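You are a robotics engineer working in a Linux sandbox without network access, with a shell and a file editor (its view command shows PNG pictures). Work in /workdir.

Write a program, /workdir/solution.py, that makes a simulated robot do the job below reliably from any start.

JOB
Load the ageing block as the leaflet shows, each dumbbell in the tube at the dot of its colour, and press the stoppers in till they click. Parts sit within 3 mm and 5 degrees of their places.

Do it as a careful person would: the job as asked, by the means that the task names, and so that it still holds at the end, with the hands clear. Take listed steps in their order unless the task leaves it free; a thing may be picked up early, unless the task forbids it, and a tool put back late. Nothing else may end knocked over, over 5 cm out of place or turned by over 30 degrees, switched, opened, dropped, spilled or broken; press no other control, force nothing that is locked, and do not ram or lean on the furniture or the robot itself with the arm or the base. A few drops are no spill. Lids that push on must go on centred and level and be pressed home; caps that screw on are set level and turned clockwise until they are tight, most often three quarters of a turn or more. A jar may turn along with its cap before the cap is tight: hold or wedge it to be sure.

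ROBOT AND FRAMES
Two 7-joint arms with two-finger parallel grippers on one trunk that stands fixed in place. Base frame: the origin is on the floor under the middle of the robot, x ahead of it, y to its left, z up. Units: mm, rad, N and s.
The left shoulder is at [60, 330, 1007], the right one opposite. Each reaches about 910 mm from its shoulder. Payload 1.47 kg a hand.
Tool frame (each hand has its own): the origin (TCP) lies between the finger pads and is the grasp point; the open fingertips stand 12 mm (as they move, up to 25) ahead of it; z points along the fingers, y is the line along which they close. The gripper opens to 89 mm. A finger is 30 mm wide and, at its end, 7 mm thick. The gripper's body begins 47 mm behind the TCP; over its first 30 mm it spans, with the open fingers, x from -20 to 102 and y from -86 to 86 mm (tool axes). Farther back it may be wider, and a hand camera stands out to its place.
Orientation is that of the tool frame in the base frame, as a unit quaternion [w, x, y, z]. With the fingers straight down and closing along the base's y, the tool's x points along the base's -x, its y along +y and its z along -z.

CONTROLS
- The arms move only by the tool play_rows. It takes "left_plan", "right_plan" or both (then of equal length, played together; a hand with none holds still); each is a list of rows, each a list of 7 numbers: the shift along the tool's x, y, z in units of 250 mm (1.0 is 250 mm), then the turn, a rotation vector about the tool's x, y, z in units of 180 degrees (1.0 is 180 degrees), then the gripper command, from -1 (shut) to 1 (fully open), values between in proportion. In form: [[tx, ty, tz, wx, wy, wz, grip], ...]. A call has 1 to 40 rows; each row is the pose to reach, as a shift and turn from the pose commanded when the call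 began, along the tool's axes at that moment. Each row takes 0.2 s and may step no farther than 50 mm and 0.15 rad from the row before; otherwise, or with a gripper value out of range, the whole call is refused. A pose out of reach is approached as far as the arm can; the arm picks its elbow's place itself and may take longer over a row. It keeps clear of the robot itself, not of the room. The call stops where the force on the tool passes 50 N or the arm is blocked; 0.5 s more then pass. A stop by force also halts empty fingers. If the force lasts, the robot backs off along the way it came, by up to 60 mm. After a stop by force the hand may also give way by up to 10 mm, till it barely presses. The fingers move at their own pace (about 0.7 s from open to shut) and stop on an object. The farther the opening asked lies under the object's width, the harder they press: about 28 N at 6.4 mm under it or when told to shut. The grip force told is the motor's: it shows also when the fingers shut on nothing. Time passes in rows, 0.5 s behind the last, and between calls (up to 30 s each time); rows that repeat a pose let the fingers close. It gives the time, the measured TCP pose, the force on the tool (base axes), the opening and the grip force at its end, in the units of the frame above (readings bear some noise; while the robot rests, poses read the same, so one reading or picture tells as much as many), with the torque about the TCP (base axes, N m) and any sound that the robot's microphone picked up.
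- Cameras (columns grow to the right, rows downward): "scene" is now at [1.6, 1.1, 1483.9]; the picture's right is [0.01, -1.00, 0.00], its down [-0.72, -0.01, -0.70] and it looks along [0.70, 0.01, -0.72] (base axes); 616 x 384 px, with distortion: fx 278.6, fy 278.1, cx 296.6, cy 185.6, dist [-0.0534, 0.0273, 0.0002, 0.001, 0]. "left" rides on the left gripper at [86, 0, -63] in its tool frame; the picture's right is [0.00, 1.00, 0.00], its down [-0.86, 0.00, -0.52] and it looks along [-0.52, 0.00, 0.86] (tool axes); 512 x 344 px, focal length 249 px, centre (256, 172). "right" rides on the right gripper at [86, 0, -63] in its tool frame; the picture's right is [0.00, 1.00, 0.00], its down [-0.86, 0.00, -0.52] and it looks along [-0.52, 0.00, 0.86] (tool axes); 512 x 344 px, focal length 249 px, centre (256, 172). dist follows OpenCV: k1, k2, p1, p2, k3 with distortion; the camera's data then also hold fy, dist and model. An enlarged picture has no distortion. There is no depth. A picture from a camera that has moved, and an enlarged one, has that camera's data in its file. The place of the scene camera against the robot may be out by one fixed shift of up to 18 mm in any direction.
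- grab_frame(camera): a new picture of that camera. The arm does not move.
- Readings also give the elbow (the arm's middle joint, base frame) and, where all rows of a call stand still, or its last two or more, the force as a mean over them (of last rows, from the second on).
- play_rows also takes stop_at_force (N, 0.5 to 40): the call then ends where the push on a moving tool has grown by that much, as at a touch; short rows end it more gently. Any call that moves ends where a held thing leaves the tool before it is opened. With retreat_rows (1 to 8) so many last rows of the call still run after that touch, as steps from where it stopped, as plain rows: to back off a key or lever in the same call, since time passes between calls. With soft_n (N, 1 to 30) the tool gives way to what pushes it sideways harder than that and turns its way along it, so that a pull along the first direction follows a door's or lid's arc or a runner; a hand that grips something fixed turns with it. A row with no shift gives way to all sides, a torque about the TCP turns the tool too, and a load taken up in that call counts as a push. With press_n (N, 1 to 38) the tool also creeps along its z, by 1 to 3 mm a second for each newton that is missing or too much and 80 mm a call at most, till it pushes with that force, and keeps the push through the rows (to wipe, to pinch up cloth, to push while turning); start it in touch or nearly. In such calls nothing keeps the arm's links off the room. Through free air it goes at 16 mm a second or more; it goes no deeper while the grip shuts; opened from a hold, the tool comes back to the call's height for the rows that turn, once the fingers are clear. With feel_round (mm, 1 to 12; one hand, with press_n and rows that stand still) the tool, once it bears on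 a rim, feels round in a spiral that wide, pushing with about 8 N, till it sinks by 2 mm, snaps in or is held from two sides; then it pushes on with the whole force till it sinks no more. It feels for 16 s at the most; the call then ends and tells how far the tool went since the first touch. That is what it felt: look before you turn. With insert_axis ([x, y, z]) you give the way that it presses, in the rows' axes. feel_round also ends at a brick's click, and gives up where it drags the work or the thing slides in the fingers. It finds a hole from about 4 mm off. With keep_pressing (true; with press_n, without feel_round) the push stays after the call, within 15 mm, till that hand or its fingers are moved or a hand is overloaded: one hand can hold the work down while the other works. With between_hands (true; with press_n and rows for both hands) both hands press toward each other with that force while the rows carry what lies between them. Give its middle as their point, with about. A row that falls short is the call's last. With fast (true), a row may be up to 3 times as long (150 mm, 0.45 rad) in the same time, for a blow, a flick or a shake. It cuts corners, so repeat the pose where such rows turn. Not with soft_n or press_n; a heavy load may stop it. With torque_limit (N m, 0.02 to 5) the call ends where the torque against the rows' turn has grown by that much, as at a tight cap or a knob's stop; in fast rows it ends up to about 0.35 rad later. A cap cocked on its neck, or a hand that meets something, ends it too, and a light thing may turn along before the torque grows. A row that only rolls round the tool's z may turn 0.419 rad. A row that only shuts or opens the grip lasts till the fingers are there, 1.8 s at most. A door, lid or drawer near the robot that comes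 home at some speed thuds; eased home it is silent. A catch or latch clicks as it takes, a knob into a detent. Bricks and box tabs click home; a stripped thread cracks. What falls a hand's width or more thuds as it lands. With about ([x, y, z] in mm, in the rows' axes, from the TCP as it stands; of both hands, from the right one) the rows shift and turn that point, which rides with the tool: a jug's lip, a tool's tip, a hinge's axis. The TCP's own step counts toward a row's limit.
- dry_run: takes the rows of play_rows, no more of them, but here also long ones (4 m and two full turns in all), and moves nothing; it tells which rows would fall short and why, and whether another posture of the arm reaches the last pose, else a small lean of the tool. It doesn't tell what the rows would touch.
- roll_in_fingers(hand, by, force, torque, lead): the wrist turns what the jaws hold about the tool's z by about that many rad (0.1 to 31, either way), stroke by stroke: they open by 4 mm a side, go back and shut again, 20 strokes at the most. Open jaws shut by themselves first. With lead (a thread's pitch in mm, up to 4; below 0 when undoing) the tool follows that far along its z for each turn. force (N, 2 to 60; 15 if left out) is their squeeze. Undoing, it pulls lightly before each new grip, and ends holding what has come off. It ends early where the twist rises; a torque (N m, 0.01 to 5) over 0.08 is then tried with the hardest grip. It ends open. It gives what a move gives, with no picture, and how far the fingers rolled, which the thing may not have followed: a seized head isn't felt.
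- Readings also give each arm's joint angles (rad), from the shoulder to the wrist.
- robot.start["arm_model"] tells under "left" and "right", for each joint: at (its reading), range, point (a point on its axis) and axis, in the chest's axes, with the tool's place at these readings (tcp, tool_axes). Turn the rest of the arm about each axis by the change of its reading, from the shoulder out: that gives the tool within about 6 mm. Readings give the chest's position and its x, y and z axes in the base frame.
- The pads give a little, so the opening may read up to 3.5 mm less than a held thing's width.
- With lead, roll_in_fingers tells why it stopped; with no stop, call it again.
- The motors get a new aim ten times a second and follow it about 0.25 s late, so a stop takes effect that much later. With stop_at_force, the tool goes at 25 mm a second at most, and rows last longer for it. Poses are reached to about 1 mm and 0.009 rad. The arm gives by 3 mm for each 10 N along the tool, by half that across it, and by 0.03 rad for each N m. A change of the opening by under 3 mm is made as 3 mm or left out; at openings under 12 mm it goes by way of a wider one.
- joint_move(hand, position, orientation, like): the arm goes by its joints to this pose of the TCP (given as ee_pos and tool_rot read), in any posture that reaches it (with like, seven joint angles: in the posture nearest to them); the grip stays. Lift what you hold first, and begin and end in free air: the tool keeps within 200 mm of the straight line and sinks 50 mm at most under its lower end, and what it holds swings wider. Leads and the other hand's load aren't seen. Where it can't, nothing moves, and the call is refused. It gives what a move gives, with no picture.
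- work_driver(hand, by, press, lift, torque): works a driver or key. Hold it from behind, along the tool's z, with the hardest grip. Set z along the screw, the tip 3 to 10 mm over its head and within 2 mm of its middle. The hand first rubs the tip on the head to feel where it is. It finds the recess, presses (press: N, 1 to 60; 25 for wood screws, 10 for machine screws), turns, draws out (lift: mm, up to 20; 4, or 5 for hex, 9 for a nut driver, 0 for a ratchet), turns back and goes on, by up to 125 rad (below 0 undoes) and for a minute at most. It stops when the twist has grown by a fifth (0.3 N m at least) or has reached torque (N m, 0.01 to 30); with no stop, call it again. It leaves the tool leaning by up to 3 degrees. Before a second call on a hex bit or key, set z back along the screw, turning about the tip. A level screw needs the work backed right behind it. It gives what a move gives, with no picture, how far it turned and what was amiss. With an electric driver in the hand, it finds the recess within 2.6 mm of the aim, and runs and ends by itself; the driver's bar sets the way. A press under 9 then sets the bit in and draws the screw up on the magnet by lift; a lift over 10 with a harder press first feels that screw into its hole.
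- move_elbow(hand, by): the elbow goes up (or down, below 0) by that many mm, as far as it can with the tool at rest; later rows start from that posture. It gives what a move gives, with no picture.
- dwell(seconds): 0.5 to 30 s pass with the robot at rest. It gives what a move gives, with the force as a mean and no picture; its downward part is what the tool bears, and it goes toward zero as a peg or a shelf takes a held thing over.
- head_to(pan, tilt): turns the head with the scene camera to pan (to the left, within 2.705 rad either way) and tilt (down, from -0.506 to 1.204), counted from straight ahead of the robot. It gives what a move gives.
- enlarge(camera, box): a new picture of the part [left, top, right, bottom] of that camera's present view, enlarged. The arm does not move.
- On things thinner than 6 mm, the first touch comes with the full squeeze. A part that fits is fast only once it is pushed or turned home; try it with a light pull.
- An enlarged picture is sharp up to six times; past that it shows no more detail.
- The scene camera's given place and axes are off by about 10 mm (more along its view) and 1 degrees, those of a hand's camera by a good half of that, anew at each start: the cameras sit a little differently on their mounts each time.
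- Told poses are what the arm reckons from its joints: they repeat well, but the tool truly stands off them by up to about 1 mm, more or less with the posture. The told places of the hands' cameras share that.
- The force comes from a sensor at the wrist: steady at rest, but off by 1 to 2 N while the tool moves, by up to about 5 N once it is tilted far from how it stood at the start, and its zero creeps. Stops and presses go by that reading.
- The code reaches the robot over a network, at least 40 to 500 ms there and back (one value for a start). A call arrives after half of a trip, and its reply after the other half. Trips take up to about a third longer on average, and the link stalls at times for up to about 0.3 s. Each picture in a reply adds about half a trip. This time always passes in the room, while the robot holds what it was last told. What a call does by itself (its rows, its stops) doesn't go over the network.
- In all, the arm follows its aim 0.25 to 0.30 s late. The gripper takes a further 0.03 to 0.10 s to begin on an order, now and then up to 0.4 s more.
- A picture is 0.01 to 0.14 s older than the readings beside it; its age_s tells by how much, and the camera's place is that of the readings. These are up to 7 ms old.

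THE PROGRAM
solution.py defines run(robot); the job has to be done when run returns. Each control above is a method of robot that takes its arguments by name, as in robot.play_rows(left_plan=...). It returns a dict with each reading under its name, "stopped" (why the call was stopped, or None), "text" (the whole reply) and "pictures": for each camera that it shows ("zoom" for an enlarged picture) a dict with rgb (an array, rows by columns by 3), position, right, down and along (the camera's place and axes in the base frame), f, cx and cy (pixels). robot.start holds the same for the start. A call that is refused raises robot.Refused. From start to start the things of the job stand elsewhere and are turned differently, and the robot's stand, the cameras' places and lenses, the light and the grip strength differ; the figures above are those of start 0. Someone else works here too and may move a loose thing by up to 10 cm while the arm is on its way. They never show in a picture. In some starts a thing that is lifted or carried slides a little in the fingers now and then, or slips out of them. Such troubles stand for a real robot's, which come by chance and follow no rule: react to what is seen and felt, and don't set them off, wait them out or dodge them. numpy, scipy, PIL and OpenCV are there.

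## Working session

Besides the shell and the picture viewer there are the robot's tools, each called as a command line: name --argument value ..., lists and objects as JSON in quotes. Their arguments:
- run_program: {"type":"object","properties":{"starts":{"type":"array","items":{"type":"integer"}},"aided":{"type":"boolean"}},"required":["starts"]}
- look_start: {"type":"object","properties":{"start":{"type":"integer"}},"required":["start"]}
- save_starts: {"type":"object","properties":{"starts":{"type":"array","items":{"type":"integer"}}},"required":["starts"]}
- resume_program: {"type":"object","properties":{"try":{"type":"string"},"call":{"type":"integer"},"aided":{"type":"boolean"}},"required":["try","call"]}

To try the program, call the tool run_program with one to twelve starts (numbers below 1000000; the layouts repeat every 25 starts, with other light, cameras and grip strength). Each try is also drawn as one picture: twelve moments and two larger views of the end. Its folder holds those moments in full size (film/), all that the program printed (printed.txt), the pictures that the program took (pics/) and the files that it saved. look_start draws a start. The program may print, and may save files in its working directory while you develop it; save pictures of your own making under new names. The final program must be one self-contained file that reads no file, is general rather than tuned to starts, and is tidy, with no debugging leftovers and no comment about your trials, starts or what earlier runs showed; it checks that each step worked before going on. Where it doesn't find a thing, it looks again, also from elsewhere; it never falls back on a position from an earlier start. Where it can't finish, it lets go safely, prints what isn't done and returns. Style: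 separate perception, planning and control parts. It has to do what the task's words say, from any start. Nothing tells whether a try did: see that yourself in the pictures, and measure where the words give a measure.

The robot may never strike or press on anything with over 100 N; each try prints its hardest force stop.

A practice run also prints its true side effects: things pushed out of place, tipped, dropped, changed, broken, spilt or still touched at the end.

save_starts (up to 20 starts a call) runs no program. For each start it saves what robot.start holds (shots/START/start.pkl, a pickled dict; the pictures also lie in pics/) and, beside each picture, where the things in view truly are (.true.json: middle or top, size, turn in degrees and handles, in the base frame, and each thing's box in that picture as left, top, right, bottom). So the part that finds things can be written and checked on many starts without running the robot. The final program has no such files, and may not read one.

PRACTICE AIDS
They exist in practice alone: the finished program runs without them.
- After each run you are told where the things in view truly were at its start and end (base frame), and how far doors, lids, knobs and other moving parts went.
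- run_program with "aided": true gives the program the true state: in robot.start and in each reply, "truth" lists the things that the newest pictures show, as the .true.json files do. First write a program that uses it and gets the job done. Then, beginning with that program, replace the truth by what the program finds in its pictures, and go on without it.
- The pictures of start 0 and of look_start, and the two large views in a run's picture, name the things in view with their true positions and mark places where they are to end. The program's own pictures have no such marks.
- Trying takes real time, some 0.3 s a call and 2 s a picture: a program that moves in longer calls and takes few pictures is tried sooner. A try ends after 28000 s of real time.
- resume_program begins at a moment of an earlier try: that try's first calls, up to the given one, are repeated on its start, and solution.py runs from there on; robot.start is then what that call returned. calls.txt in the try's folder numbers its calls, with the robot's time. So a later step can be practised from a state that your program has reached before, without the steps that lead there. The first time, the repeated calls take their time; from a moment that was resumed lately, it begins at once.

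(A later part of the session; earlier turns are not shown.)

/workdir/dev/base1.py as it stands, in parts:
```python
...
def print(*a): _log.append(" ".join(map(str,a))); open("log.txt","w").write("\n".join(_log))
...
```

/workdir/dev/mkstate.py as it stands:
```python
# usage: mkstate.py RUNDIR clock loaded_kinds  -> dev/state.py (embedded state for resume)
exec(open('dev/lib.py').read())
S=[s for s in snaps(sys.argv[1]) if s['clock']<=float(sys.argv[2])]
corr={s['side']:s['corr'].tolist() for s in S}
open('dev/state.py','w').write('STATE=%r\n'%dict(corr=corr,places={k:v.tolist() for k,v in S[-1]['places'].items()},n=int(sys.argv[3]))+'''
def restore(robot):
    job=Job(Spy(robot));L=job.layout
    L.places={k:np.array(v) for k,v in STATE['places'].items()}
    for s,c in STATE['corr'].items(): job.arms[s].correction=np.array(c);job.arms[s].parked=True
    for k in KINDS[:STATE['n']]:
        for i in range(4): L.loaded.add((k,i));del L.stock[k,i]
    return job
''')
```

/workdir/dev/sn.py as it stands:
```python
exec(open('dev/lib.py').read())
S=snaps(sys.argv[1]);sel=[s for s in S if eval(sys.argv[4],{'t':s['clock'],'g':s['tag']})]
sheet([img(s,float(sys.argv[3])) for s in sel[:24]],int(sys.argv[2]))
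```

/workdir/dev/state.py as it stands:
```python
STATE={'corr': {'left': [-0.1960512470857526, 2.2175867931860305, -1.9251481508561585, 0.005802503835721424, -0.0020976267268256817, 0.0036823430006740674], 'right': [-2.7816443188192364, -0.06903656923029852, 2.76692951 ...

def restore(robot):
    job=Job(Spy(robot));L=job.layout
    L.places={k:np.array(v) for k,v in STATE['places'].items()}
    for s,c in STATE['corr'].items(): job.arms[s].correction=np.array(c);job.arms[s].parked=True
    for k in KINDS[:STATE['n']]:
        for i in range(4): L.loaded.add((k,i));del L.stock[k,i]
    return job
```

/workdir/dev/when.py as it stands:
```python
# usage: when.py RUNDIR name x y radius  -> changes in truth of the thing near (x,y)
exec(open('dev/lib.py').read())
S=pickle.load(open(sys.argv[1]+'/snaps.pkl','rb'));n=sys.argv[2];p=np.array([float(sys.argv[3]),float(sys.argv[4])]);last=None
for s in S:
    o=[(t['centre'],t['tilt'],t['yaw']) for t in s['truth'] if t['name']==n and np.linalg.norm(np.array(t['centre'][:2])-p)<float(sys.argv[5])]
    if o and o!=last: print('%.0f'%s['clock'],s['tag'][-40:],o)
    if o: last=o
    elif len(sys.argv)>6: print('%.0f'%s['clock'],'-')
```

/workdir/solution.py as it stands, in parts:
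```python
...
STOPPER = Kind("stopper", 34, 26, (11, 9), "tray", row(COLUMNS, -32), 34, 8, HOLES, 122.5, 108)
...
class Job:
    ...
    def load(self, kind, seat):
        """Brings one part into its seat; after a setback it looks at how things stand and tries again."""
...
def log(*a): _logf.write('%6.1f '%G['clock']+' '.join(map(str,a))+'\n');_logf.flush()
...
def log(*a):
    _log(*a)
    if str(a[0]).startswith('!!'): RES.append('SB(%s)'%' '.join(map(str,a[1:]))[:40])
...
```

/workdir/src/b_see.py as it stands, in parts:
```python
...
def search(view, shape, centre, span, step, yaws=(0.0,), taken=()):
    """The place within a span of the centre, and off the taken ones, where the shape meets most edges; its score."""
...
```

View /workdir/pics/s.png

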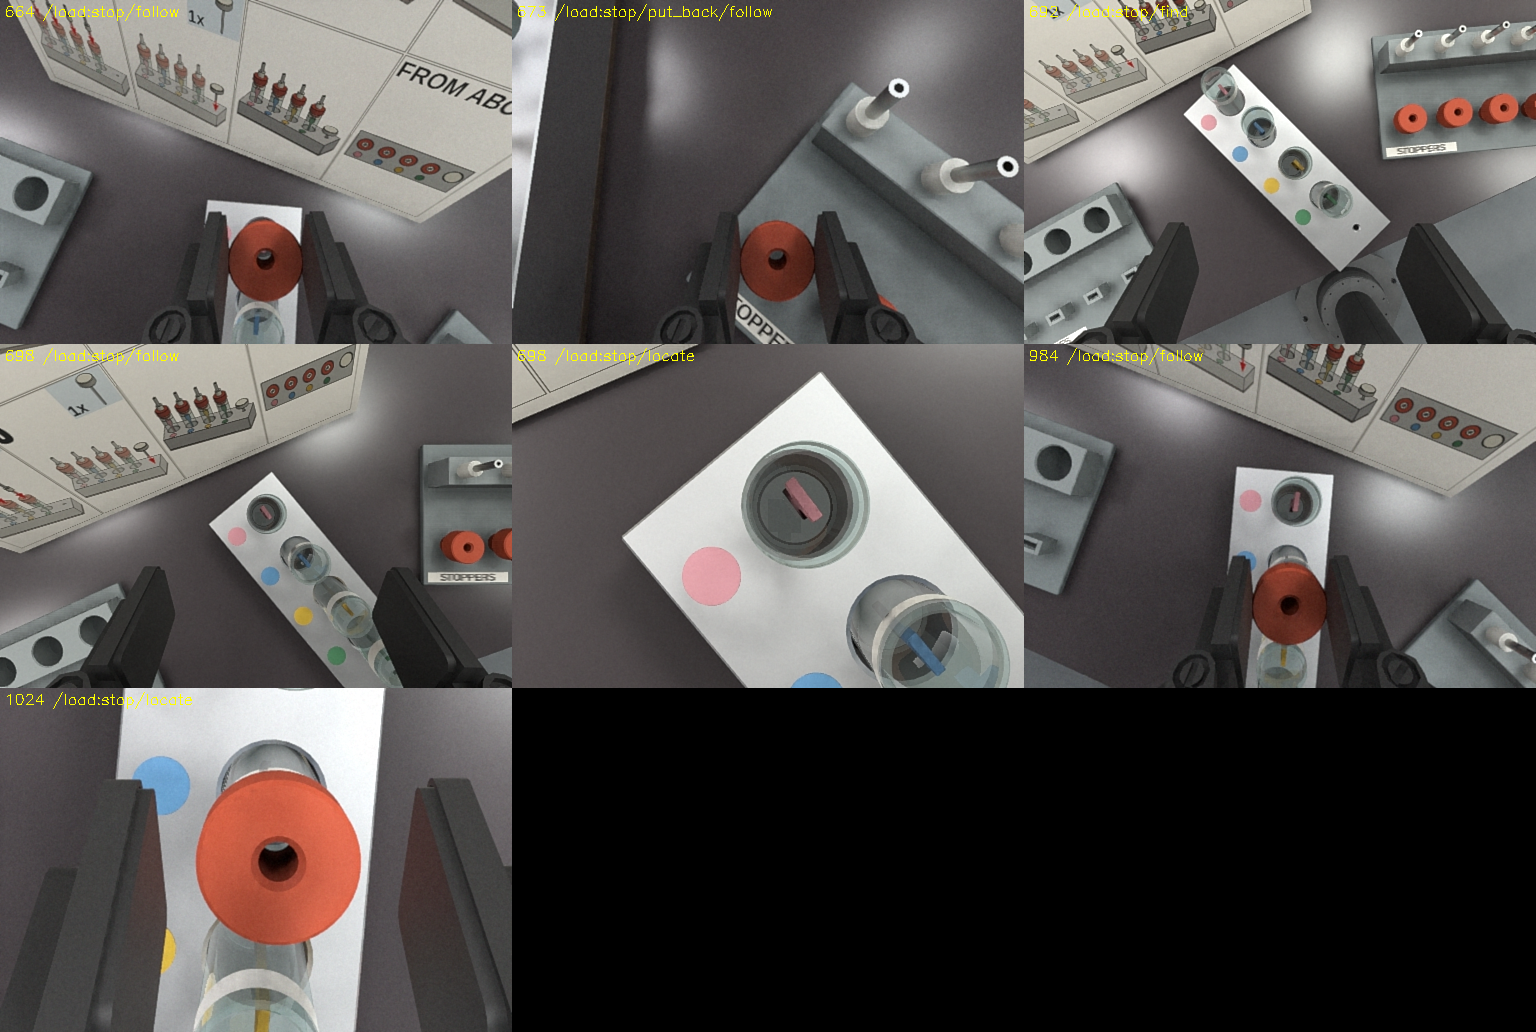

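```bash
cd /workdir; sed -n 690,724p runs/025_start56/calls.txt | cut -c1-100 | tr '\n' ';'; echo; sed -n 746,756p runs/025_start56/calls.txt | tr '\n' ';'; cat dev/x3.py | head -40
```

```text
690 936.5 s grab_frame;691 936.8 s enlarge;692 938.2 s play_rows;693 941.2 s play_rows;694 942.0 s joint_move;695 944.4 s play_rows;696 945.2 s play_rows;697 946.4 s play_rows;698 946.4 s grab_frame;699 949.6 s play_rows;700 950.9 s play_rows;701 952.1 s play_rows;702 952.2 s enlarge;703 953.5 s play_rows;704 956.4 s play_rows;705 957.4 s joint_move;706 960.4 s dry_run;707 963.5 s play_rows;708 963.6 s grab_frame;709 966.0 s play_rows;710 968.0 s play_rows;711 968.1 s enlarge;712 968.9 s play_rows;713 969.8 s play_rows;714 970.8 s play_rows;715 972.8 s play_rows;716 973.5 s play_rows;717 974.3 s play_rows;718 975.1 s play_rows;719 975.9 s play_rows;720 977.7 s play_rows;721 978.9 s play_rows;722 980.7 s play_rows;723 982.6 s play_rows;724 983.7 s play_rows;
746 1014.2 s play_rows;747 1021.8 s play_rows;748 1022.6 s play_rows;749 1023.8 s play_rows;750 1023.8 s enlarge;751 1025.0 s play_rows;752 1029.3 s play_rows;753 1031.0 s joint_move;754 1033.1 s dry_run;755 1036.1 s play_rows;756 1036.1 s grab_frame;_p=Handling.press
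def states(r):
    L=G['job'].layout;out={}
    for cam in ('scene','left','right'):
        G['truth']=r.grab_frame(camera=cam)['truth']
        for k in range(4):
            st=state(DUMBBELL,k)
            if st: out[k]=st[1]
        if len(out)==4: break
    return [out.get(k) for k in range(4)]
def press(h,top,most):
    r=_p(h,top,most)
    for k in range(REPEAT): _p(h,top+np.r_[np.random.uniform(-1,1,2),0],21)
    return r
Handling.press=press
REPEAT=4
def run(robot):
    job=restore(robot)
    try:
        for seat in range(4): job.load(STOPPER,seat);job.arms['left'].park();job.arms['right'].park();print(states(robot))
    except Exception as e: log(traceback.format_exc());print('EXC',repr(e)[:80])
    pickle.dump(G['snaps'],open('snaps.pkl','wb'));print(*RES,'t=%.0f'%G['clock'])
```

```bash
cd /workdir; python3 dev/mkstate.py runs/025_start56 956 2; cat > dev/x6.py <<'E'
def run(robot):
    job=restore(robot)
    try:
        job.load(STOPPER,1)
    except Exception as e: log(traceback.format_exc());print('EXC',repr(e)[:80])
    pickle.dump(G['snaps'],open('snaps.pkl','wb'));print(*RES,'t=%.0f'%G['clock'])
E
./mk.sh "dev/state.py dev/x1.py dev/x6.py"; cat mk.sh; tail -5 solution.py
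```

```text
#!/bin/sh
cd /workdir; cat src/a_head.py src/b_see.py src/c_plan.py src/d_ctrl.py src/e_job.py dev/hook.py $1 > solution.py; python3 -m py_compile solution.py
    job=restore(robot)
    try:
        job.load(STOPPER,1)
    except Exception as e: log(traceback.format_exc());print('EXC',repr(e)[:80])
    pickle.dump(G['snaps'],open('snaps.pkl','wb'));print(*RES,'t=%.0f'%G['clock'])
```

resume_program --try "025_start56" --call 705 --aided true

```text
start 56: the program ran to its end; ended at 1024 s after 49 calls; force stops 0; side effects: none; picture: runs/028_start56/film.png
truly, at the start (base frame, mm): ageing block middle [650.0, 25.0, 855.0], turned -160.0 degrees; ageing tube middle [679.0, 422.0, 888.0], turned -86.0 degrees; small dumbbell middle [607.0, 308.0, 875.0], turned -86.0 degrees; vent pipe middle [717.0, -154.0, 873.0], turned -110.0 degrees; ageing tube middle [682.0, 368.0, 888.0], turned -86.0 degrees; small dumbbell middle [600.0, 416.0, 875.0], turned -86.0 degrees; vent pipe middle [702.0, -195.0, 873.0], turned -110.0 degrees; ageing tube middle [686.0, 314.0, 888.0], turned -86.0 degrees; small dumbbell middle [611.0, 255.0, 875.0], turned -86.0 degrees; vent pipe middle [687.0, -237.0, 873.0], turned -110.0 degrees; ageing tube middle [690.0, 260.0, 888.0], turned -86.0 degrees; small dumbbell middle [604.0, 362.0, 875.0], turned -86.0 degrees; vent pipe middle [672.0, -278.0, 873.0], turned -110.0 degrees; dial thermometer middle [657.0, -320.0, 875.0], turned -110.0 degrees; stopper middle [643.0, -136.0, 851.0], turned -110.0 degrees; stopper middle [624.0, -187.0, 851.0], turned -110.0 degrees
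truly, at the end (base frame, mm): ageing block middle [650.0, 25.0, 855.0], turned -160.0 degrees; ageing tube middle [698.0, 35.0, 888.0], turned -96.0 degrees; small dumbbell middle [745.0, 50.0, 879.0], turned -163.0 degrees; vent pipe middle [717.0, -153.0, 873.0], turned -111.0 degrees; ageing tube middle [744.0, 51.0, 888.0], turned -106.0 degrees; small dumbbell middle [697.0, 35.0, 879.0], turned -160.0 degrees; vent pipe middle [702.0, -195.0, 873.0], turned -110.0 degrees; ageing tube middle [650.0, 17.0, 888.0], turned -96.0 degrees; small dumbbell middle [648.0, 14.0, 879.0], turned -161.0 degrees; ageing tube middle [604.0, -1.0, 888.0], turned -86.0 degrees; small dumbbell middle [603.0, -1.0, 879.0], turned -160.0 degrees; dial thermometer middle [657.0, -319.0, 874.0], turned -110.0 degrees; stopper middle [698.0, 35.0, 939.0], turned -105.0 degrees; stopper middle [606.0, -238.0, 851.0], turned -110.0 degrees; stopper middle [588.0, -289.0, 851.0], turned -110.0 degrees; leaflet middle [905.0, 124.0, 963.0], turned -87.0 degrees
t=1024
```

```bash
cd /workdir; cat runs/028_start56/log.txt | cut -c1-230
```

```text
 957.4 stopper 0 right t31 h20>25 c0 w34 z987
 962.3   track tray [0.1  0.17 0.   0.  ] 1.02/1.02 0.81
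 965.5   locate stopper [-4.97  4.42  0.  ] 0.71 0.99
 982.0   track block [-1.13  0.14  0.    0.  ] 0.53/0.53 0.50
 982.0 seen by left
 982.0   held insert [ 2.31  0.55 -0.35] 0 w 33.2
 983.3       t/insert [696.2  33.3 993.4] F[ 0.4  0.8 -0.8] w33.6 ([697.0, 34.0, 879.0], 0) ([698.0, 33.0, 888.0], 0) ([698.0, 34.0, 962.0], 0)
 984.1       t/insert [696.2  34.7 993.6] F[ 0.4  0.9 -0.6] w33.6 ([697.0, 34.0, 879.0], 0) ([698.0, 33.0, 888.0], 0) ([698.0, 36.0, 962.0], 0)
 985.0       t/insert [696.6  33.9 992.9] F[ 0.6  0.9 -0.7] w33.6 ([697.0, 34.0, 879.0], 0) ([698.0, 33.0, 888.0], 0) ([698.0, 35.0, 961.0], 0)
 985.8       t/insert [696.1  34.2 992.5] F[ 0.5  0.7 -0.6] w33.6 ([697.0, 34.0, 879.0], 0) ([698.0, 33.0, 888.0], 0) ([698.0, 35.0, 961.0], 0)
 988.2       t/insert [695.9  34.  971.5] F[0.4 0.5 1.5] w33.6 ([697.0, 35.0, 879.0], 0) ([698.0, 35.0, 888.0], 0) ([698.0, 35.0, 940.0], 0)
 988.2   insert [0. 0. 0.] 4 1.1 [0.4 0.5 1.5]
 989.0       /release [695.9  34.1 970.4] F[0.55 0.66 0.03] w38.1 ([697.0, 35.0, 879.0], 0) ([698.0, 35.0, 888.0], 0) ([698.0, 35.0, 940.0], 0)
 990.4       /release [695.9  33.2 997. ] F[ 0.6  0.8 -0.5] w38.1 ([697.0, 35.0, 879.0], 0) ([698.0, 35.0, 888.0], 0) ([698.0, 35.0, 940.0], 0)
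 991.4       op/press [695.9  33.3 997.1] F[ 0.57  0.77 -0.57] w14.0 ([697.0, 35.0, 879.0], 0) ([698.0, 35.0, 888.0], 0) ([698.0, 35.0, 940.0], 0)
 992.2       op/press [695.8  34.3 985.7] F[ 0.6  0.8 -0.4] w14.0 ([697.0, 35.0, 879.0], 0) ([698.0, 35.0, 888.0], 0) ([698.0, 35.0, 940.0], 0)
 993.8       op/press [695.9  34.  987. ] F[ 0.6  0.7 -0.5] w14.0 ([697.0, 35.0, 879.0], 0) ([698.0, 35.0, 888.0], 0) ([698.0, 35.0, 940.0], 0)
 995.4       op/press [696.2  34.2 984.7] F[ 0.6  0.7 -0.6] w14.0 ([697.0, 35.0, 879.0], 0) ([698.0, 35.0, 888.0], 0) ([698.0, 35.0, 940.0], 0)
 996.2       op/press [696.1  33.9 986. ] F[ 0.5  0.6 -0.3] w14.0 ([697.0, 35.0, 879.0], 0) ([698.0, 35.0, 888.0], 0) ([698.0, 35.0, 940.0], 0)
 997.4       op/press [696.1  34.  986.2] F[ 0.68  0.64 -0.48] w14.0 ([697.0, 35.0, 879.0], 0) ([698.0, 35.0, 888.0], 0) ([698.0, 35.0, 940.0], 0)
1000.0       op/press [696.4  34.1 982.9] F[0.31 0.69 2.51] w14.0 ([697.0, 35.0, 879.0], 0) ([698.0, 35.0, 888.0], 0) ([698.0, 35.0, 940.0], 0)
1002.0       op/press [695.4  33.2 982.6] F[0.64 1.21 5.38] w14.0 ([697.0, 35.0, 879.0], 0) ([698.0, 34.0, 888.0], 0) ([697.0, 35.0, 940.0], 0)
1004.0       op/press [696.5  34.1 982.5] F[-0.05  0.09  8.33] w14.0 ([697.0, 35.0, 879.0], 0) ([698.0, 35.0, 888.0], 0) ([698.0, 35.0, 940.0], 0)
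1006.2       op/press [695.9  34.3 982.3] F[ 0.76  0.34 10.71] w14.0 ([697.0, 35.0, 879.0], 0) ([698.0, 35.0, 888.0], 0) ([698.0, 35.0, 940.0], 0)
1008.2       op/press [695.6  34.3 982.3] F[ 0.97 -0.06 12.71] w14.0 ([697.0, 35.0, 879.0], 0) ([698.0, 35.0, 888.0], 0) ([697.0, 35.0, 940.0], 0)
1010.2       op/press [695.5  34.2 982.2] F[ 0.87 -0.08 15.52] w14.0 ([697.0, 35.0, 879.0], 0) ([698.0, 35.0, 888.0], 0) ([698.0, 35.0, 940.0], 0)
1012.2       op/press [695.3  33.8 981.7] F[-0.14  0.42 18.25] w14.0 ([697.0, 35.0, 879.0], 0) ([698.0, 35.0, 888.0], 0) ([698.0, 35.0, 940.0], 2)
1014.2       op/press [695.1  33.4 981.3] F[ 0.67  0.44 20.64] w14.0 ([697.0, 35.0, 879.0], 0) ([698.0, 35.0, 888.0], 0) ([698.0, 35.0, 939.0], 0)
1014.2   press True [-0.01 -0.2  21.12]
1021.6       op/press [696.5  34.  984. ] F[ 0.43  0.73 -0.55] w14.0 ([697.0, 35.0, 879.0], 0) ([698.0, 35.0, 888.0], 0) ([698.0, 35.0, 939.0], 0)
1022.5       op/press [ 696.1   34.6 1006.2] F[ 0.4  0.5 -0.5] w14.0 ([697.0, 35.0, 879.0], 0) ([698.0, 35.0, 888.0], 0) ([698.0, 35.0, 939.0], 0)
1023.5       op/press [ 696.2   34.4 1006.3] F[ 0.5   0.75 -0.5 ] w38.1 ([697.0, 35.0, 879.0], 0) ([698.0, 35.0, 888.0], 0) ([698.0, 35.0, 939.0], 0)
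1023.5   locate stopper [-0.2   0.28  0.  ] 1.08 0.98
1023.5   placed stopper 1 (array([ 2.09,  1.06, -0.9 ]), 0, 55)
```

```bash
cd /workdir; cat > solution.py <<'E'
def run(robot):
    robot.dwell(seconds=1.5)
    t=robot.grab_frame(camera='right')['truth']
    print([(x['name'],x['centre'],x['tilt']) for x in t if abs(x['centre'][0]-697)<12 and abs(x['centre'][1]-34)<12],robot.start['right_ee_pos'])
E
```

```text
(no output)
```

resume_program --try "025_start56" --call 738 --aided true

```text
start 56: the program ran to its end; ended at 1000 s after 2 calls; force stops 0; side effects: none; picture: runs/029_start56/film.png
truly, at the start (base frame, mm): ageing block middle [650.0, 25.0, 855.0], turned -160.0 degrees; ageing tube middle [679.0, 422.0, 888.0], turned -86.0 degrees; small dumbbell middle [607.0, 308.0, 875.0], turned -86.0 degrees; vent pipe middle [717.0, -154.0, 873.0], turned -110.0 degrees; ageing tube middle [682.0, 368.0, 888.0], turned -86.0 degrees; small dumbbell middle [600.0, 416.0, 875.0], turned -86.0 degrees; vent pipe middle [702.0, -195.0, 873.0], turned -110.0 degrees; ageing tube middle [686.0, 314.0, 888.0], turned -86.0 degrees; small dumbbell middle [611.0, 255.0, 875.0], turned -86.0 degrees; vent pipe middle [687.0, -237.0, 873.0], turned -110.0 degrees; ageing tube middle [690.0, 260.0, 888.0], turned -86.0 degrees; small dumbbell middle [604.0, 362.0, 875.0], turned -86.0 degrees; vent pipe middle [672.0, -278.0, 873.0], turned -110.0 degrees; dial thermometer middle [657.0, -320.0, 875.0], turned -110.0 degrees; stopper middle [643.0, -136.0, 851.0], turned -110.0 degrees; stopper middle [624.0, -187.0, 851.0], turned -110.0 degrees
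truly, at the end (base frame, mm): ageing block middle [650.0, 25.0, 855.0], turned -160.0 degrees; ageing tube middle [698.0, 34.0, 888.0], turned -96.0 degrees; small dumbbell middle [745.0, 50.0, 879.0], turned -163.0 degrees; vent pipe middle [717.0, -153.0, 873.0], turned -111.0 degrees; ageing tube middle [744.0, 51.0, 888.0], turned -106.0 degrees; small dumbbell middle [696.0, 39.0, 879.0], turned -160.0 degrees; vent pipe middle [702.0, -195.0, 873.0], turned -110.0 degrees; ageing tube middle [650.0, 17.0, 888.0], turned -96.0 degrees; small dumbbell middle [648.0, 14.0, 879.0], turned -161.0 degrees; ageing tube middle [604.0, -1.0, 888.0], turned -86.0 degrees; dial thermometer middle [657.0, -319.0, 874.0], turned -110.0 degrees; stopper middle [698.0, 34.0, 940.0], turned -106.0 degrees; stopper middle [606.0, -238.0, 851.0], turned -110.0 degrees; stopper middle [588.0, -289.0, 851.0], turned -110.0 degrees; leaflet middle [905.0, 124.0, 963.0], turned -87.0 degrees; parts board middle [645.0, -223.0, 850.0], turned -110.0 degrees
[('ageing tube', [698.0, 34.0, 888.0], 0), ('small dumbbell', [696.0, 39.0, 879.0], 6), ('stopper', [698.0, 34.0, 940.0], 0)] [695.8, 32.5, 985.5]
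```

resume_program --try "025_start56" --call 730 --aided true

```text
start 56: the program ran to its end; ended at 992 s after 2 calls; force stops 0; side effects: ta stopper0 is still touched; picture: runs/030_start56/film.png
truly, at the start (base frame, mm): ageing block middle [650.0, 25.0, 855.0], turned -160.0 degrees; ageing tube middle [679.0, 422.0, 888.0], turned -86.0 degrees; small dumbbell middle [607.0, 308.0, 875.0], turned -86.0 degrees; vent pipe middle [717.0, -154.0, 873.0], turned -110.0 degrees; ageing tube middle [682.0, 368.0, 888.0], turned -86.0 degrees; small dumbbell middle [600.0, 416.0, 875.0], turned -86.0 degrees; vent pipe middle [702.0, -195.0, 873.0], turned -110.0 degrees; ageing tube middle [686.0, 314.0, 888.0], turned -86.0 degrees; small dumbbell middle [611.0, 255.0, 875.0], turned -86.0 degrees; vent pipe middle [687.0, -237.0, 873.0], turned -110.0 degrees; ageing tube middle [690.0, 260.0, 888.0], turned -86.0 degrees; small dumbbell middle [604.0, 362.0, 875.0], turned -86.0 degrees; vent pipe middle [672.0, -278.0, 873.0], turned -110.0 degrees; dial thermometer middle [657.0, -320.0, 875.0], turned -110.0 degrees; stopper middle [643.0, -136.0, 851.0], turned -110.0 degrees; stopper middle [624.0, -187.0, 851.0], turned -110.0 degrees
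truly, at the end (base frame, mm): ageing block middle [650.0, 25.0, 855.0], turned -160.0 degrees; ageing tube middle [698.0, 34.0, 888.0], turned -96.0 degrees; small dumbbell middle [745.0, 50.0, 879.0], turned -163.0 degrees; vent pipe middle [717.0, -153.0, 873.0], turned -111.0 degrees; ageing tube middle [744.0, 51.0, 888.0], turned -106.0 degrees; small dumbbell middle [695.0, 39.0, 879.0], turned -160.0 degrees; ageing tube middle [650.0, 17.0, 888.0], turned -96.0 degrees; small dumbbell middle [648.0, 14.0, 879.0], turned -161.0 degrees; ageing tube middle [604.0, -1.0, 888.0], turned -86.0 degrees; dial thermometer middle [657.0, -319.0, 874.0], turned -110.0 degrees; stopper middle [697.0, 35.0, 940.0], turned -105.0 degrees; stopper middle [606.0, -238.0, 851.0], turned -110.0 degrees; stopper middle [588.0, -289.0, 851.0], turned -110.0 degrees; leaflet middle [905.0, 124.0, 963.0], turned -87.0 degrees; parts board middle [645.0, -223.0, 850.0], turned -110.0 degrees; parts board middle [640.0, 338.0, 845.0], turned -86.0 degrees
[('ageing tube', [698.0, 34.0, 888.0], 0), ('small dumbbell', [695.0, 39.0, 879.0], 6), ('stopper', [697.0, 35.0, 940.0], 1)] [696.5, 33.5, 972.0]
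```

```bash
cd /workdir; grep -n -E "SETBACK|STOPPED|HEARD|SHORT|dumbbell [0-9] " runs/025_start58/log.txt | cut -c1-200 | head -12; python3 dev/when.py runs/025_start58 "small dumbbell" 640 220 200 | sed -n '8,22p' | cut -c1-260
```

```text
42: 320.3 dumbbell 2 left t40 h12>36 c1 w12.3 z1033
54: 366.2   placed dumbbell 0 (array([-0.81,  2.52, -0.25]), 0, -3)
55: 371.7 dumbbell 0 left t31 h12>36 c1 w12.3 z1033
82: 506.2   placed dumbbell 1 (array([ 0.23, -0.27, -0.25]), 0, 0)
83: 511.0 dumbbell 3 left t31 h12>36 c1 w12.3 z1033
86: 532.3    STOPPED stopped in row 5 (left hand): the held thing left the tool; the commanded pose is now the measured one [ 644.4  226.3 1054.4] [1.307, 0.182, -1.1, 1.859, -0.251, 0.792, 0.85]
87: 533.3 !! SETBACK dumbbell 2 stopped in row 5 (left hand): the held thing left the tool; the commanded pose is now the measured one
221:1314.3   placed dumbbell 2 None
222:1321.5 dumbbell 1 left t31 h12>36 c1 w12.3 z1033
249:1452.8   placed dumbbell 3 (array([-0.14,  0.48, -0.25]), 0, 0)
1342 /load:dumb/follow [([717.0, 58.0, 879.0], 0, -57.0), ([689.0, 96.0, 879.0], 0, -54.0), ([668.0, 219.0, 836.0], 90, 125.0), ([631.0, 177.0, 984.0], 0, -54.0)]
1365 /load:dumb/look_into_tube/follow [([717.0, 58.0, 879.0], 0, -57.0), ([689.0, 96.0, 879.0], 0, -54.0), ([668.0, 219.0, 836.0], 90, 125.0), ([633.0, 181.0, 879.0], 6, -54.0)]
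1435 /load:dumb/stand_up/put_back/follow [([717.0, 58.0, 879.0], 0, -57.0), ([689.0, 96.0, 879.0], 0, -54.0), ([668.0, 219.0, 836.0], 90, 125.0), ([630.0, 178.0, 879.0], 0, -54.0)]
1524 /load:stop/locate [([717.0, 58.0, 879.0], 0, -57.0), ([689.0, 96.0, 879.0], 0, -54.0), ([668.0, 219.0, 836.0], 90, 125.0), ([630.0, 179.0, 879.0], 0, -54.0)]
1738 /load:stop/locate [([717.0, 58.0, 879.0], 0, -57.0), ([688.0, 96.0, 879.0], 0, -54.0), ([668.0, 219.0, 836.0], 90, 125.0), ([630.0, 179.0, 879.0], 0, -54.0)]
```

```bash
cd /workdir; for d in runs/*; do [ -f $d/log.txt ] && grep -H -E "left the tool|HEARD" $d/log.txt | cut -c1-230; done | grep -v SETBACK | head -30; ls runs | wc -l; for d in runs/*; do [ -f $d/log.txt ] && echo -n "$(basename $d):$(grep -c 'held insert' $d/log.txt) "; done
```

```text
runs/014_start8/log.txt:   !! SLIP dt 2.3 dz 18 [  0.2   0.4 -18. ] 0 w 0.0 22.6 [ 0.2  1.  -0.4] stopped in row 1 (left hand): the held thing left the tool; the commanded pose is now the measured one []
runs/025_start58/log.txt: 532.3    STOPPED stopped in row 5 (left hand): the held thing left the tool; the commanded pose is now the measured one [ 644.4  226.3 1054.4] [1.307, 0.182, -1.1, 1.859, -0.251, 0.792, 0.85]
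67
007_start1:0 007_start10:0 007_start11:0 007_start2:0 007_start3:0 007_start4:0 007_start5:0 007_start6:0 007_start7:0 007_start8:0 007_start9:0 008_start3:0 009_start2:0 010_start2:0 011_start11:0 012_start9:0 013_start5:0 013_start9:0 014_start0:0 014_start1:0 014_start3:0 014_start4:0 014_start5:0 014_start6:0 014_start7:0 014_start8:0 015_start9:0 016_start9:0 017_start10:0 017_start11:0 017_start25:0 017_start26:0 017_start27:0 017_start28:0 017_start29:0 017_start32:0 017_start33:0 018_start30:0 018_start34:0 019_start30:0 019_start34:0 020_start30:18 020_start34:18 021_start34:1 022_start34:1 023_start34:3 024_start34:0 025_start50:18 025_start51:23 025_start52:16 025_start53:18 025_start54:33 025_start56:20 025_start57:18 025_start58:24 025_start60:15 025_start61:34 026_start51:0 027_start51:0 028_start56:1 
```

```bash
cd /workdir; python3 dev/sn.py runs/025_start58 3 1 "510<t<580"; sed -n 83,100p runs/025_start58/log.txt | cut -c1-200
```

```text
 511.0 dumbbell 3 left t31 h12>36 c1 w12.3 z1033
 514.1   track rack [-0.44 -0.97  0.    0.  ] 0.97/0.97 0.86
 518.0   locate dumbbell [0.18 0.99 0.  ] 1.16 0.90
 532.3    STOPPED stopped in row 5 (left hand): the held thing left the tool; the commanded pose is now the measured one [ 644.4  226.3 1054.4] [1.307, 0.182, -1.1, 1.859, -0.251, 0.792, 0.85]
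 533.3 !! SETBACK dumbbell 2 stopped in row 5 (left hand): the held thing left the tool; the commanded pose is now the measured one
 537.3   see block [667.01 140.01 830.25   2.2 ] 1.08 0.93 [0.07 0.03]
 541.6   track block [-0.11 -0.13  0.   -0.  ] 1.14/1.14 0.91
 541.6   dumbbell [ 0.07 -0.01 -0.06] [-9.09 -0.59 -0.  ] 37.375
 541.6   looked 2 (array([-10.68,  -0.59,  -0.  ]), array([-1.  , -0.09,  0.  ])) TRUE None
 545.8   track block [0.   0.07 0.   0.  ] 1.16/1.16 0.91
 545.8   dumbbell [ 0.07 -0.01 -0.05] [-9.27  0.43 -0.  ] 32.9375
 545.8   looked 2 (array([-10.69,   0.43,  -0.  ]), array([-1.  , -0.09,  0.  ])) TRUE None
 550.5 vent pipe 0 right t31 h25>35 c0 w7 z1047
 556.0   track tray [-0.27 -0.62  0.    0.  ] 0.97/0.97 0.77
 559.5   locate vent pipe [0.56 0.25 0.  ] 1.13 0.94
 575.1   track block [-0.41 -1.01  0.    0.  ] 1.14/1.14 0.93
 597.4   touch [-0.01  0.87 -5.53] [-0.15  0.16 -0.24]
 597.4      touch [689.0, 96.0, 879.0] 0 -54.0
```

View /workdir/pics/s.png

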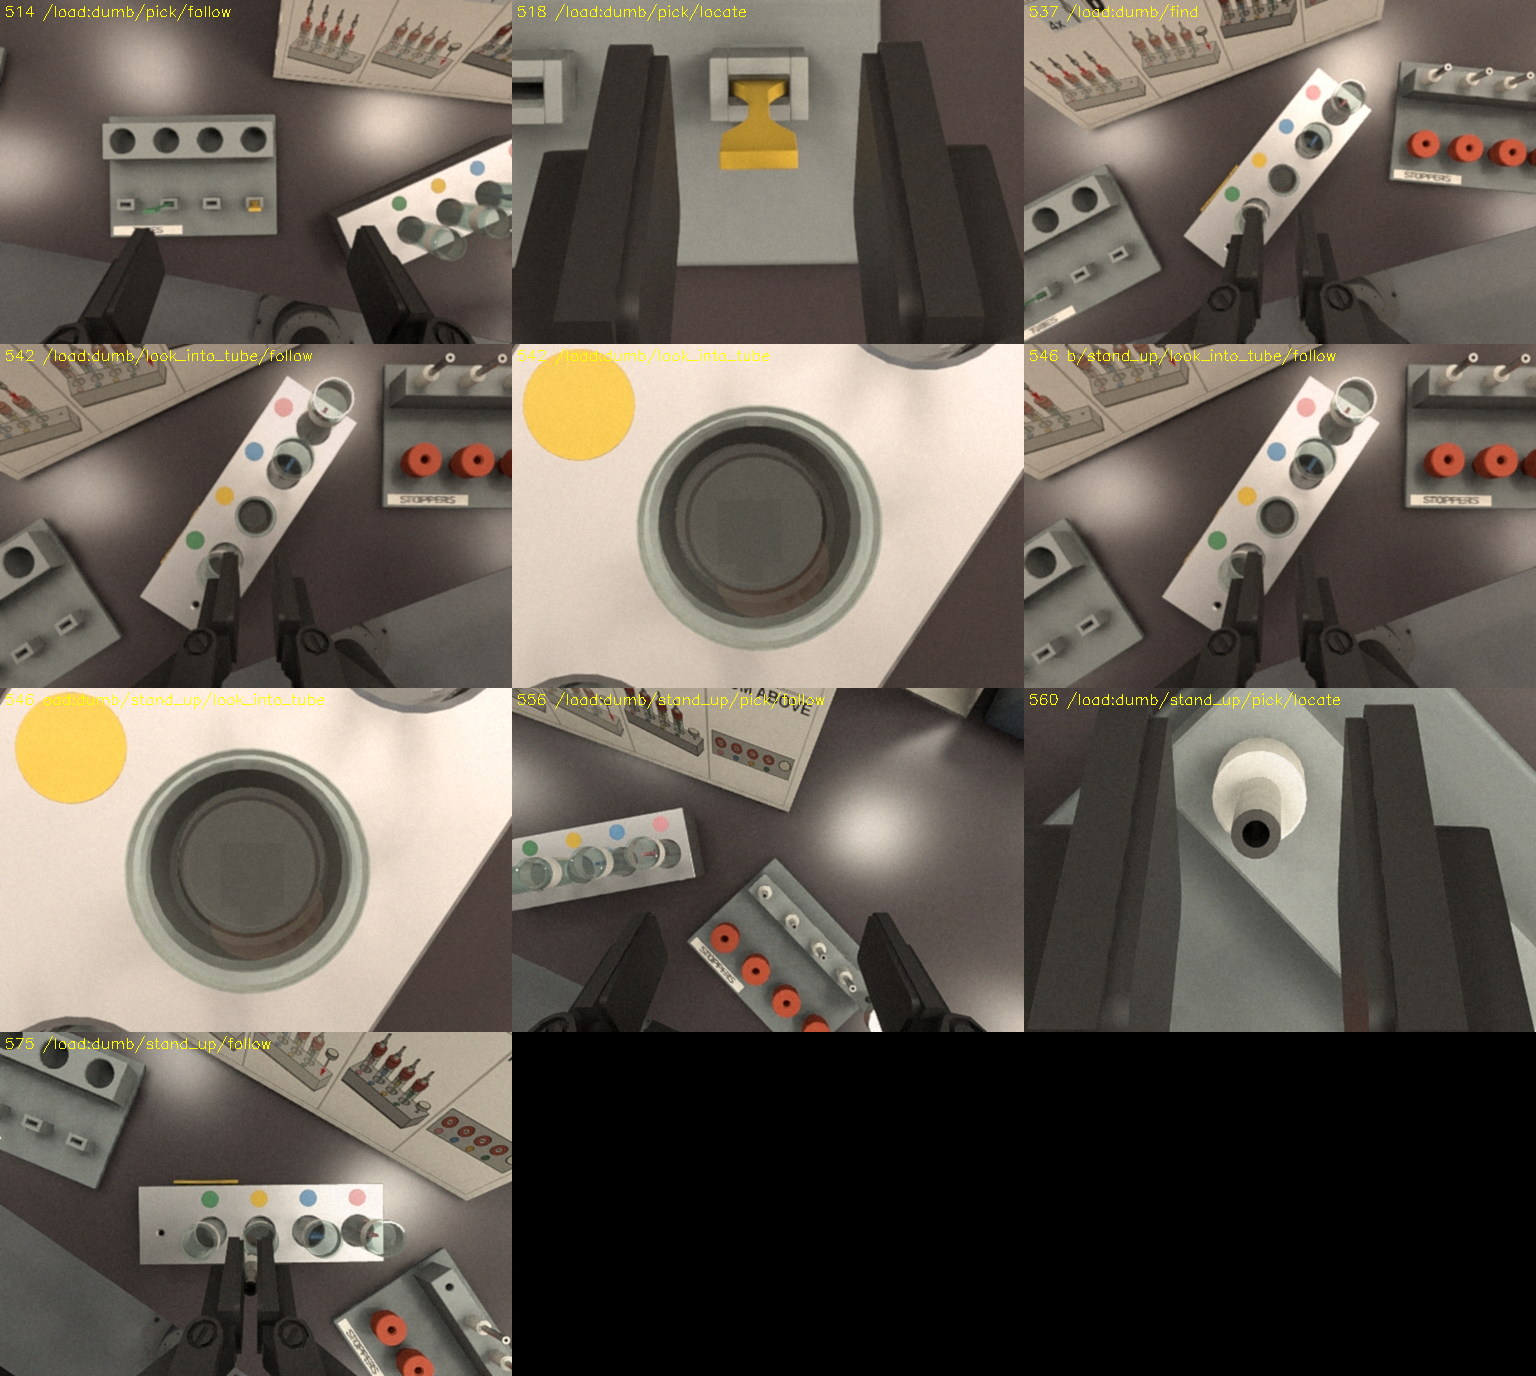

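```bash
cd /workdir; grep -H -E "SLIP" runs/*/log.txt | cut -c1-200 | head -20; grep -H -o -E "slid\([^)]*\)" runs/*/printed.txt | head -30; grep -h "held insert" runs/02*/log.txt | awk '{print}' | python3 -c "
import sys,re
z=[]
for l in sys.stdin:
    m=re.search(r'\[(.*?)\] (\d+) w ([\d.]+)',l);v=[float(x) for x in m.group(1).split()];z.append((v[2],int(m.group(2)),float(m.group(3))))
print(len(z));print(sorted([a for a in z if abs(a[0])>2.5 or a[1]>2]))
"; sed -n 1,400p runs/025_start54/log.txt | grep -E "SETBACK|STOPPED|SHORT|dumbbell [0-9] " | cut -c1-200 | head
```

```text
runs/012_start9/log.txt:   held lifted tube [ 8.   2.9 -1.5] 0 w 30.0 !! SLIP
runs/012_start9/log.txt:   held over tube [ 3.6 -7.5 -0.9] 0 w 30.0 !! SLIP
runs/012_start9/log.txt:   held lifted tube [ 8.2  2.6 -0.7] 1 w 30.0 !! SLIP
runs/012_start9/log.txt:   held over tube [ 3.  -6.9 -0.3] 1 w 30.0 !! SLIP
runs/012_start9/log.txt:   held lifted tube [ 9.   0.8 -0.7] 1 w 29.6 !! SLIP
runs/012_start9/log.txt:   held over tube [ 4.1 -8.3 -0.6] 1 w 29.6 !! SLIP
runs/012_start9/log.txt:   held drop [  6.    0.2 -28.8] 12 w 14.0 !! SLIP
runs/012_start9/log.txt:   held drop [1.5 0.5 9.6] 3 w 3.2 !! SLIP
runs/012_start9/log.txt:   held drop [-14.5  -0.4   6.4] 28 w 12.4 !! SLIP
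runs/012_start9/log.txt:   held lifted stopper [7.9 4.7 0.3] 1 w 32.0 !! SLIP
runs/012_start9/log.txt:   held over stopper [6.2 5.7 0.1] 2 w 32.0 !! SLIP
runs/012_start9/log.txt:   held lifted stopper [14.8  8.2  0.1] 1 w 32.4 !! SLIP
runs/012_start9/log.txt:   held over stopper [10.  15.1  2.2] 1 w 32.4 !! SLIP
runs/012_start9/log.txt:   held lifted vent pipe [ 7.9 -5.5  1.1] 1 w 6.8 !! SLIP
runs/012_start9/log.txt:   held over vent pipe [ 8.8 -3.1 -0.5] 0 w 6.8 !! SLIP
runs/012_start9/log.txt:   held over vent pipe [-3.6  1.2 -0.2] 1 w 6.8 !! SLIP
runs/012_start9/log.txt:   held lifted thermometer [ 7.3  2.6 -1.8] 1 w 36.0 !! SLIP
runs/012_start9/log.txt:   held over thermometer [ 3.8  8.5 -2.3] 1 w 36.0 !! SLIP
runs/013_start5/log.txt:   held lifted tube [  0.3   0.1 -14.5] 0 w 29.0 !! SLIP
runs/013_start5/log.txt:   held over tube [ 9.  -5.1 -4.7] 15 w 29.7 !! SLIP
runs/019_start30/printed.txt:slid(vent3/0)
runs/025_start58/printed.txt:slid(ther-3/4)
261
[(-4.11, 1, 29.1), (-3.26, 0, 6.8), (-2.62, 0, 6.9), (-2.51, 4, 36.0), (-2.38, 3, 35.3), (-2.08, 3, 35.5), (-1.8, 3, 36.0), (-1.78, 3, 36.1), (-1.1, 3, 35.6), (-0.78, 3, 35.9)]
 335.5 dumbbell 1 left t80 h-19>32 c11 w12.3 z1033
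 358.4    SHORT [ 669.2  -23.9 1044.5] [3.058, -1.299, -1.573, 1.669, -2.662, 1.946, 1.677]
 376.6 !! SETBACK dumbbell 3 the arm fell short
1093.0   placed dumbbell 3 None
1099.1 dumbbell 3 left t48 h-19>32 c3 w12.3 z1033
1155.4   placed dumbbell 2 (array([2.73, 0.96, 0.7 ]), 2, -3)
1160.5 dumbbell 0 left t31 h-19>32 c2 w12.3 z1033
1183.1    SHORT [ 645.3   12.9 1054.2] [3.061, -1.002, -1.581, 1.215, -1.581, 1.787, 1.578]
1201.0 !! SETBACK dumbbell 1 the arm fell short
1931.8   placed dumbbell 1 None
```

```bash
cd /workdir; for r in 017_start33 014_start8 017_start10 017_start11 017_start25 017_start26 017_start27 017_start28 017_start29 017_start32; do echo $r; cut -c1-300 runs/$r/printed.txt | tail -2; done; grep -n -B6 -A3 SLIP runs/014_start8/log.txt | cut -c1-200
```

```text
017_start33
014_start8
SLIPt-9/0 SLIPt-13/1 SLIPt-17/1 SLIPt-3/1 SLIPt-22/1 edge40:0 SLIPd-12/1 SLIPd-18/0 SLIPd-41/0 SLIPd-60/0 SLIPd-90/0 SLIPd-120/0 face31:0 edge31:0 face31:0 snap22 s0:0 snap21 s3:0 v0:0 SLIPv-3/0 v3:0
017_start10
017_start11
017_start25
017_start26
017_start27
017_start28
017_start29
017_start32
1-{'tube': 4, 'dumbbell': 4, 'stopper': 2, 'vent pipe': 4, 'thermometer': 1} [668. 140. 880.] 126.0
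2-17.2 tube 0  left t31 h15>-25 c0
3-   grip 29.9 27.3
4:   !! SLIP dt 2.6 dz 25 [ 0.3  0.3 -9.1] 0 w 29.9 0.3 [0.1 0.1 0. ] None []
5:   !! SLIP dt 3.9 dz 40 [  0.6  -0.  -12.9] 1 w 29.6 26.7 [ 0.1  0.  -0.5] None []
6-   put back
7:   !! SLIP dt 12.9 dz 17 [ -0.2  -0.3 -17. ] 1 w 29.1 26.7 [-0.4 -0.2  4.1] None []
8-   grip 29.1 27.4
9:   !! SLIP dt 24.1 dz 3 [-1.3  0.1 -2.7] 1 w 29.1 27.4 [-0.8  0.   0. ] None []
10-   placed [-0.1 -0.   0. ] 0 -126.0
11-86.5 tube 1  left t31 h15>-30 c0
12-   grip 29.9 27.1
13-   placed [-0.7  0.5  0. ] 0 -127.0
14-131.0 tube 2  left t31 h15>-30 c0
15-   grip 29.9 27.1
16-   placed [-0.4  1.1  0. ] 0 -122.0
17-172.8 tube 3  left t40 h5>-25 c0
18-   grip 29.6 27.7
19:   !! SLIP dt 4.1 dz 40 [ -0.1  -0.3 -22.3] 1 w 29.1 6.5 [-0.1  0.3 -0.5] None []
20-   put back
21-   grip 29.1 26.9
22-   placed [0.  0.6 0. ] 0 -103.0
23-236.3 dumbbell 0 edge left t40 h12>36 c1
24-   grip 12.5 17.7
25-   in (array([ 0.4, -0.4,  0.5]), 0) [ 6.2  0.2 -0.7]
26-   placed [ 0. -1.  0.] 0 -54.0
27-285.4 dumbbell 1 face left t31 h102>-54 c2
28-   grip 3.1 24.9
29:   !! SLIP dt 1.3 dz 13 [  0.4   0.3 -12. ] 1 w 3.6 0.2 [ 0.3  0.9 -0.4] None []
30:   !! SLIP dt 2.3 dz 18 [  0.2   0.4 -18. ] 0 w 0.0 22.6 [ 0.2  1.  -0.4] stopped in row 1 (left hand): the held thing left the tool; the commanded pose is now the measured one []
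31:   !! SLIP dt 3.5 dz 40 [ -0.2   0.2 -40.8] 0 w 0.0 22.7 [ 0.4  0.5 -0.5] None []
32:   !! SLIP dt 4.9 dz 60 [  0.3  -0.2 -60.5] 0 w 0.0 23.0 [ 0.   0.7 -0.3] None []
33:   !! SLIP dt 6.3 dz 90 [ -0.   -0.1 -90.4] 0 w 0.0 22.4 [ 0.3  0.7 -0.1] None []
34:   !! SLIP dt 7.4 dz 119 [   1.     0.4 -119.8] 0 w 0.0 22.4 [0.4 0.6 0. ] None []
35-   grip 3.1 24.7
36-   in (array([-0.4, -0.7,  0.1]), 0) [ 1.7 -0.6 -1.1]
37-   placed [ 0. -1.  0.] 0 126.0
--
53-   placed [ 0.   0.  -0.5] 0 -91.0
54-585.6 vent pipe 0  right t40 h20>30 c0
55-   grip 6.8 27.6
56-   placed [ 0.  0. -1.] 0 -102.0
57-633.9 vent pipe 3  left t40 h-35>-15 c0
58-   grip 6.8 27.7
59:   !! SLIP dt 15.4 dz 117 [ 0.7 -0.6 -2.9] 0 w 6.8 27.5 [0.2 0.4 0.2] None []
60-   placed [ 0.  0. -1.] 0 -90.0
```

```bash
cd /workdir; cat dev/x5.py; cat runs/027_start51/printed.txt | cut -c1-250; cat dev/pl.py | head -30; ls dev
```

```text
def fine(poses,n=40):
    L=[max(np.linalg.norm(b.position-a.position)/45,np.linalg.norm(turn_vector(a.axes.T@b.axes))/0.14) for a,b in zip(poses,poses[1:])]
    out=[]
    for a,b,l in zip(poses,poses[1:],L):
        c=int(l*min((n-len(L))/sum(L),2))+1;out+=[a.towards(b,(k+1)/c) for k in range(c)]
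    return out
def run(robot):
    job=Job(robot);np.set_printoptions(precision=1)
    for a in job.arms.values(): a.unfold()
    cases=[('right',40,10,20,(612,-101),(606,169),1002,34,11),('right',40,20,35,(732,-134),(666,143),1047,7,17),('left',80,-19,32,(635,251),(672,-50),1033,12,8),('right',31,75,55,(685,-170),(565,203),1084,7,17),('right',80,25,80,(695,-214),(757,140),1085,36,10),('left',68,-19,32,(635,251),(672,-20),1033,12,8)]
    def jm(arm,pose,like):
        x,y,z,w=Rotation.from_matrix(pose.axes).as_quat().tolist()
        try: arm.note(robot.joint_move(hand=arm.side,position=pose.position.tolist(),orientation=[w,x,y,z],like=like))
        except robot.Refused as e: log('refused',str(e)[:150])
    for mode in (0,1,2):
      for side,t,h0,h1,a,b,z,w,d in cases:
        if mode==2 and t<60: continue
        arm=job.arms[side];g=Grasp(side,w,d,np.radians(t),z,np.radians([h0,h1]));sg=1 if side=='left' else -1
        s,e=g.raised(np.array(a,float),0),g.raised(np.array(b,float),1);o=[]
        q=lambda: o.append('%s'%np.array(arm.q))
        if mode>=1: jm(arm,Pose(np.array([620,sg*450.,1080]),tool_axes(sg*0.2,np.radians(40))),[-.2,0,0,2.2,0,.4,0])
        P=[arm.pose,backed_off(s,CLEAR_HEIGHT),s,s.shifted(-30*UP),s,e]
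        t1=robot.dry_run(**arm.rows(P[1:]))['text'];t2=robot.dry_run(**arm.rows(fine(P)))['text']
        arm.move(backed_off(s,CLEAR_HEIGHT));q()
        arm.move(s);arm.move(s.shifted(-30*UP),step=3);arm.move(s,step=3)
        if mode==2: q();arm.note(robot.move_elbow(hand=side,by=300))
        q();t3=robot.dry_run(**arm.rows(fine([arm.pose,e],16)))['text']
        r=arm.move(e,step=30);q();log(mode,side,t,r,['fall short' not in x for x in (t1,t2,t3)],*o)
        if not r: log('TXT',t2[:400].replace('\n',' '),'||',t3[:400].replace('\n',' '),'||',[l for l in arm.text.split('\n') if 'reach' in l])
        arm.park()
import sys,re
t=''
for l in open(sys.argv[1]+'/log.txt'):
    l=l.rstrip()
    if re.match(r' *[\d.]+       ',l): t=l.split(' w')[-1][4:].replace('.0,',',').replace('.0]',']')
    elif '  P ' in l or 'SETBACK' in l or 'Traceback' in l or 'Error' in l: print(l[7:],t)
base0.py
base1.py
cal.pkl
collect.py
dbg.py
drop.py
fing.py
glass.py
hook.py
layouts.pkl
lib.py
mkstate.py
mv.py
p0.py
pl.py
sn.py
snaps.py
state.py
t1.py
t2.py
t3.py
t4.py
t5.py
t6.py
t7.py
t8.py
t_cal.py
t_geo.py
t_plan.py
t_th.py
tjob.py
tl.py
when.py
x1.py
x2.py
x3.py
x4.py
x5.py
x6.py
```

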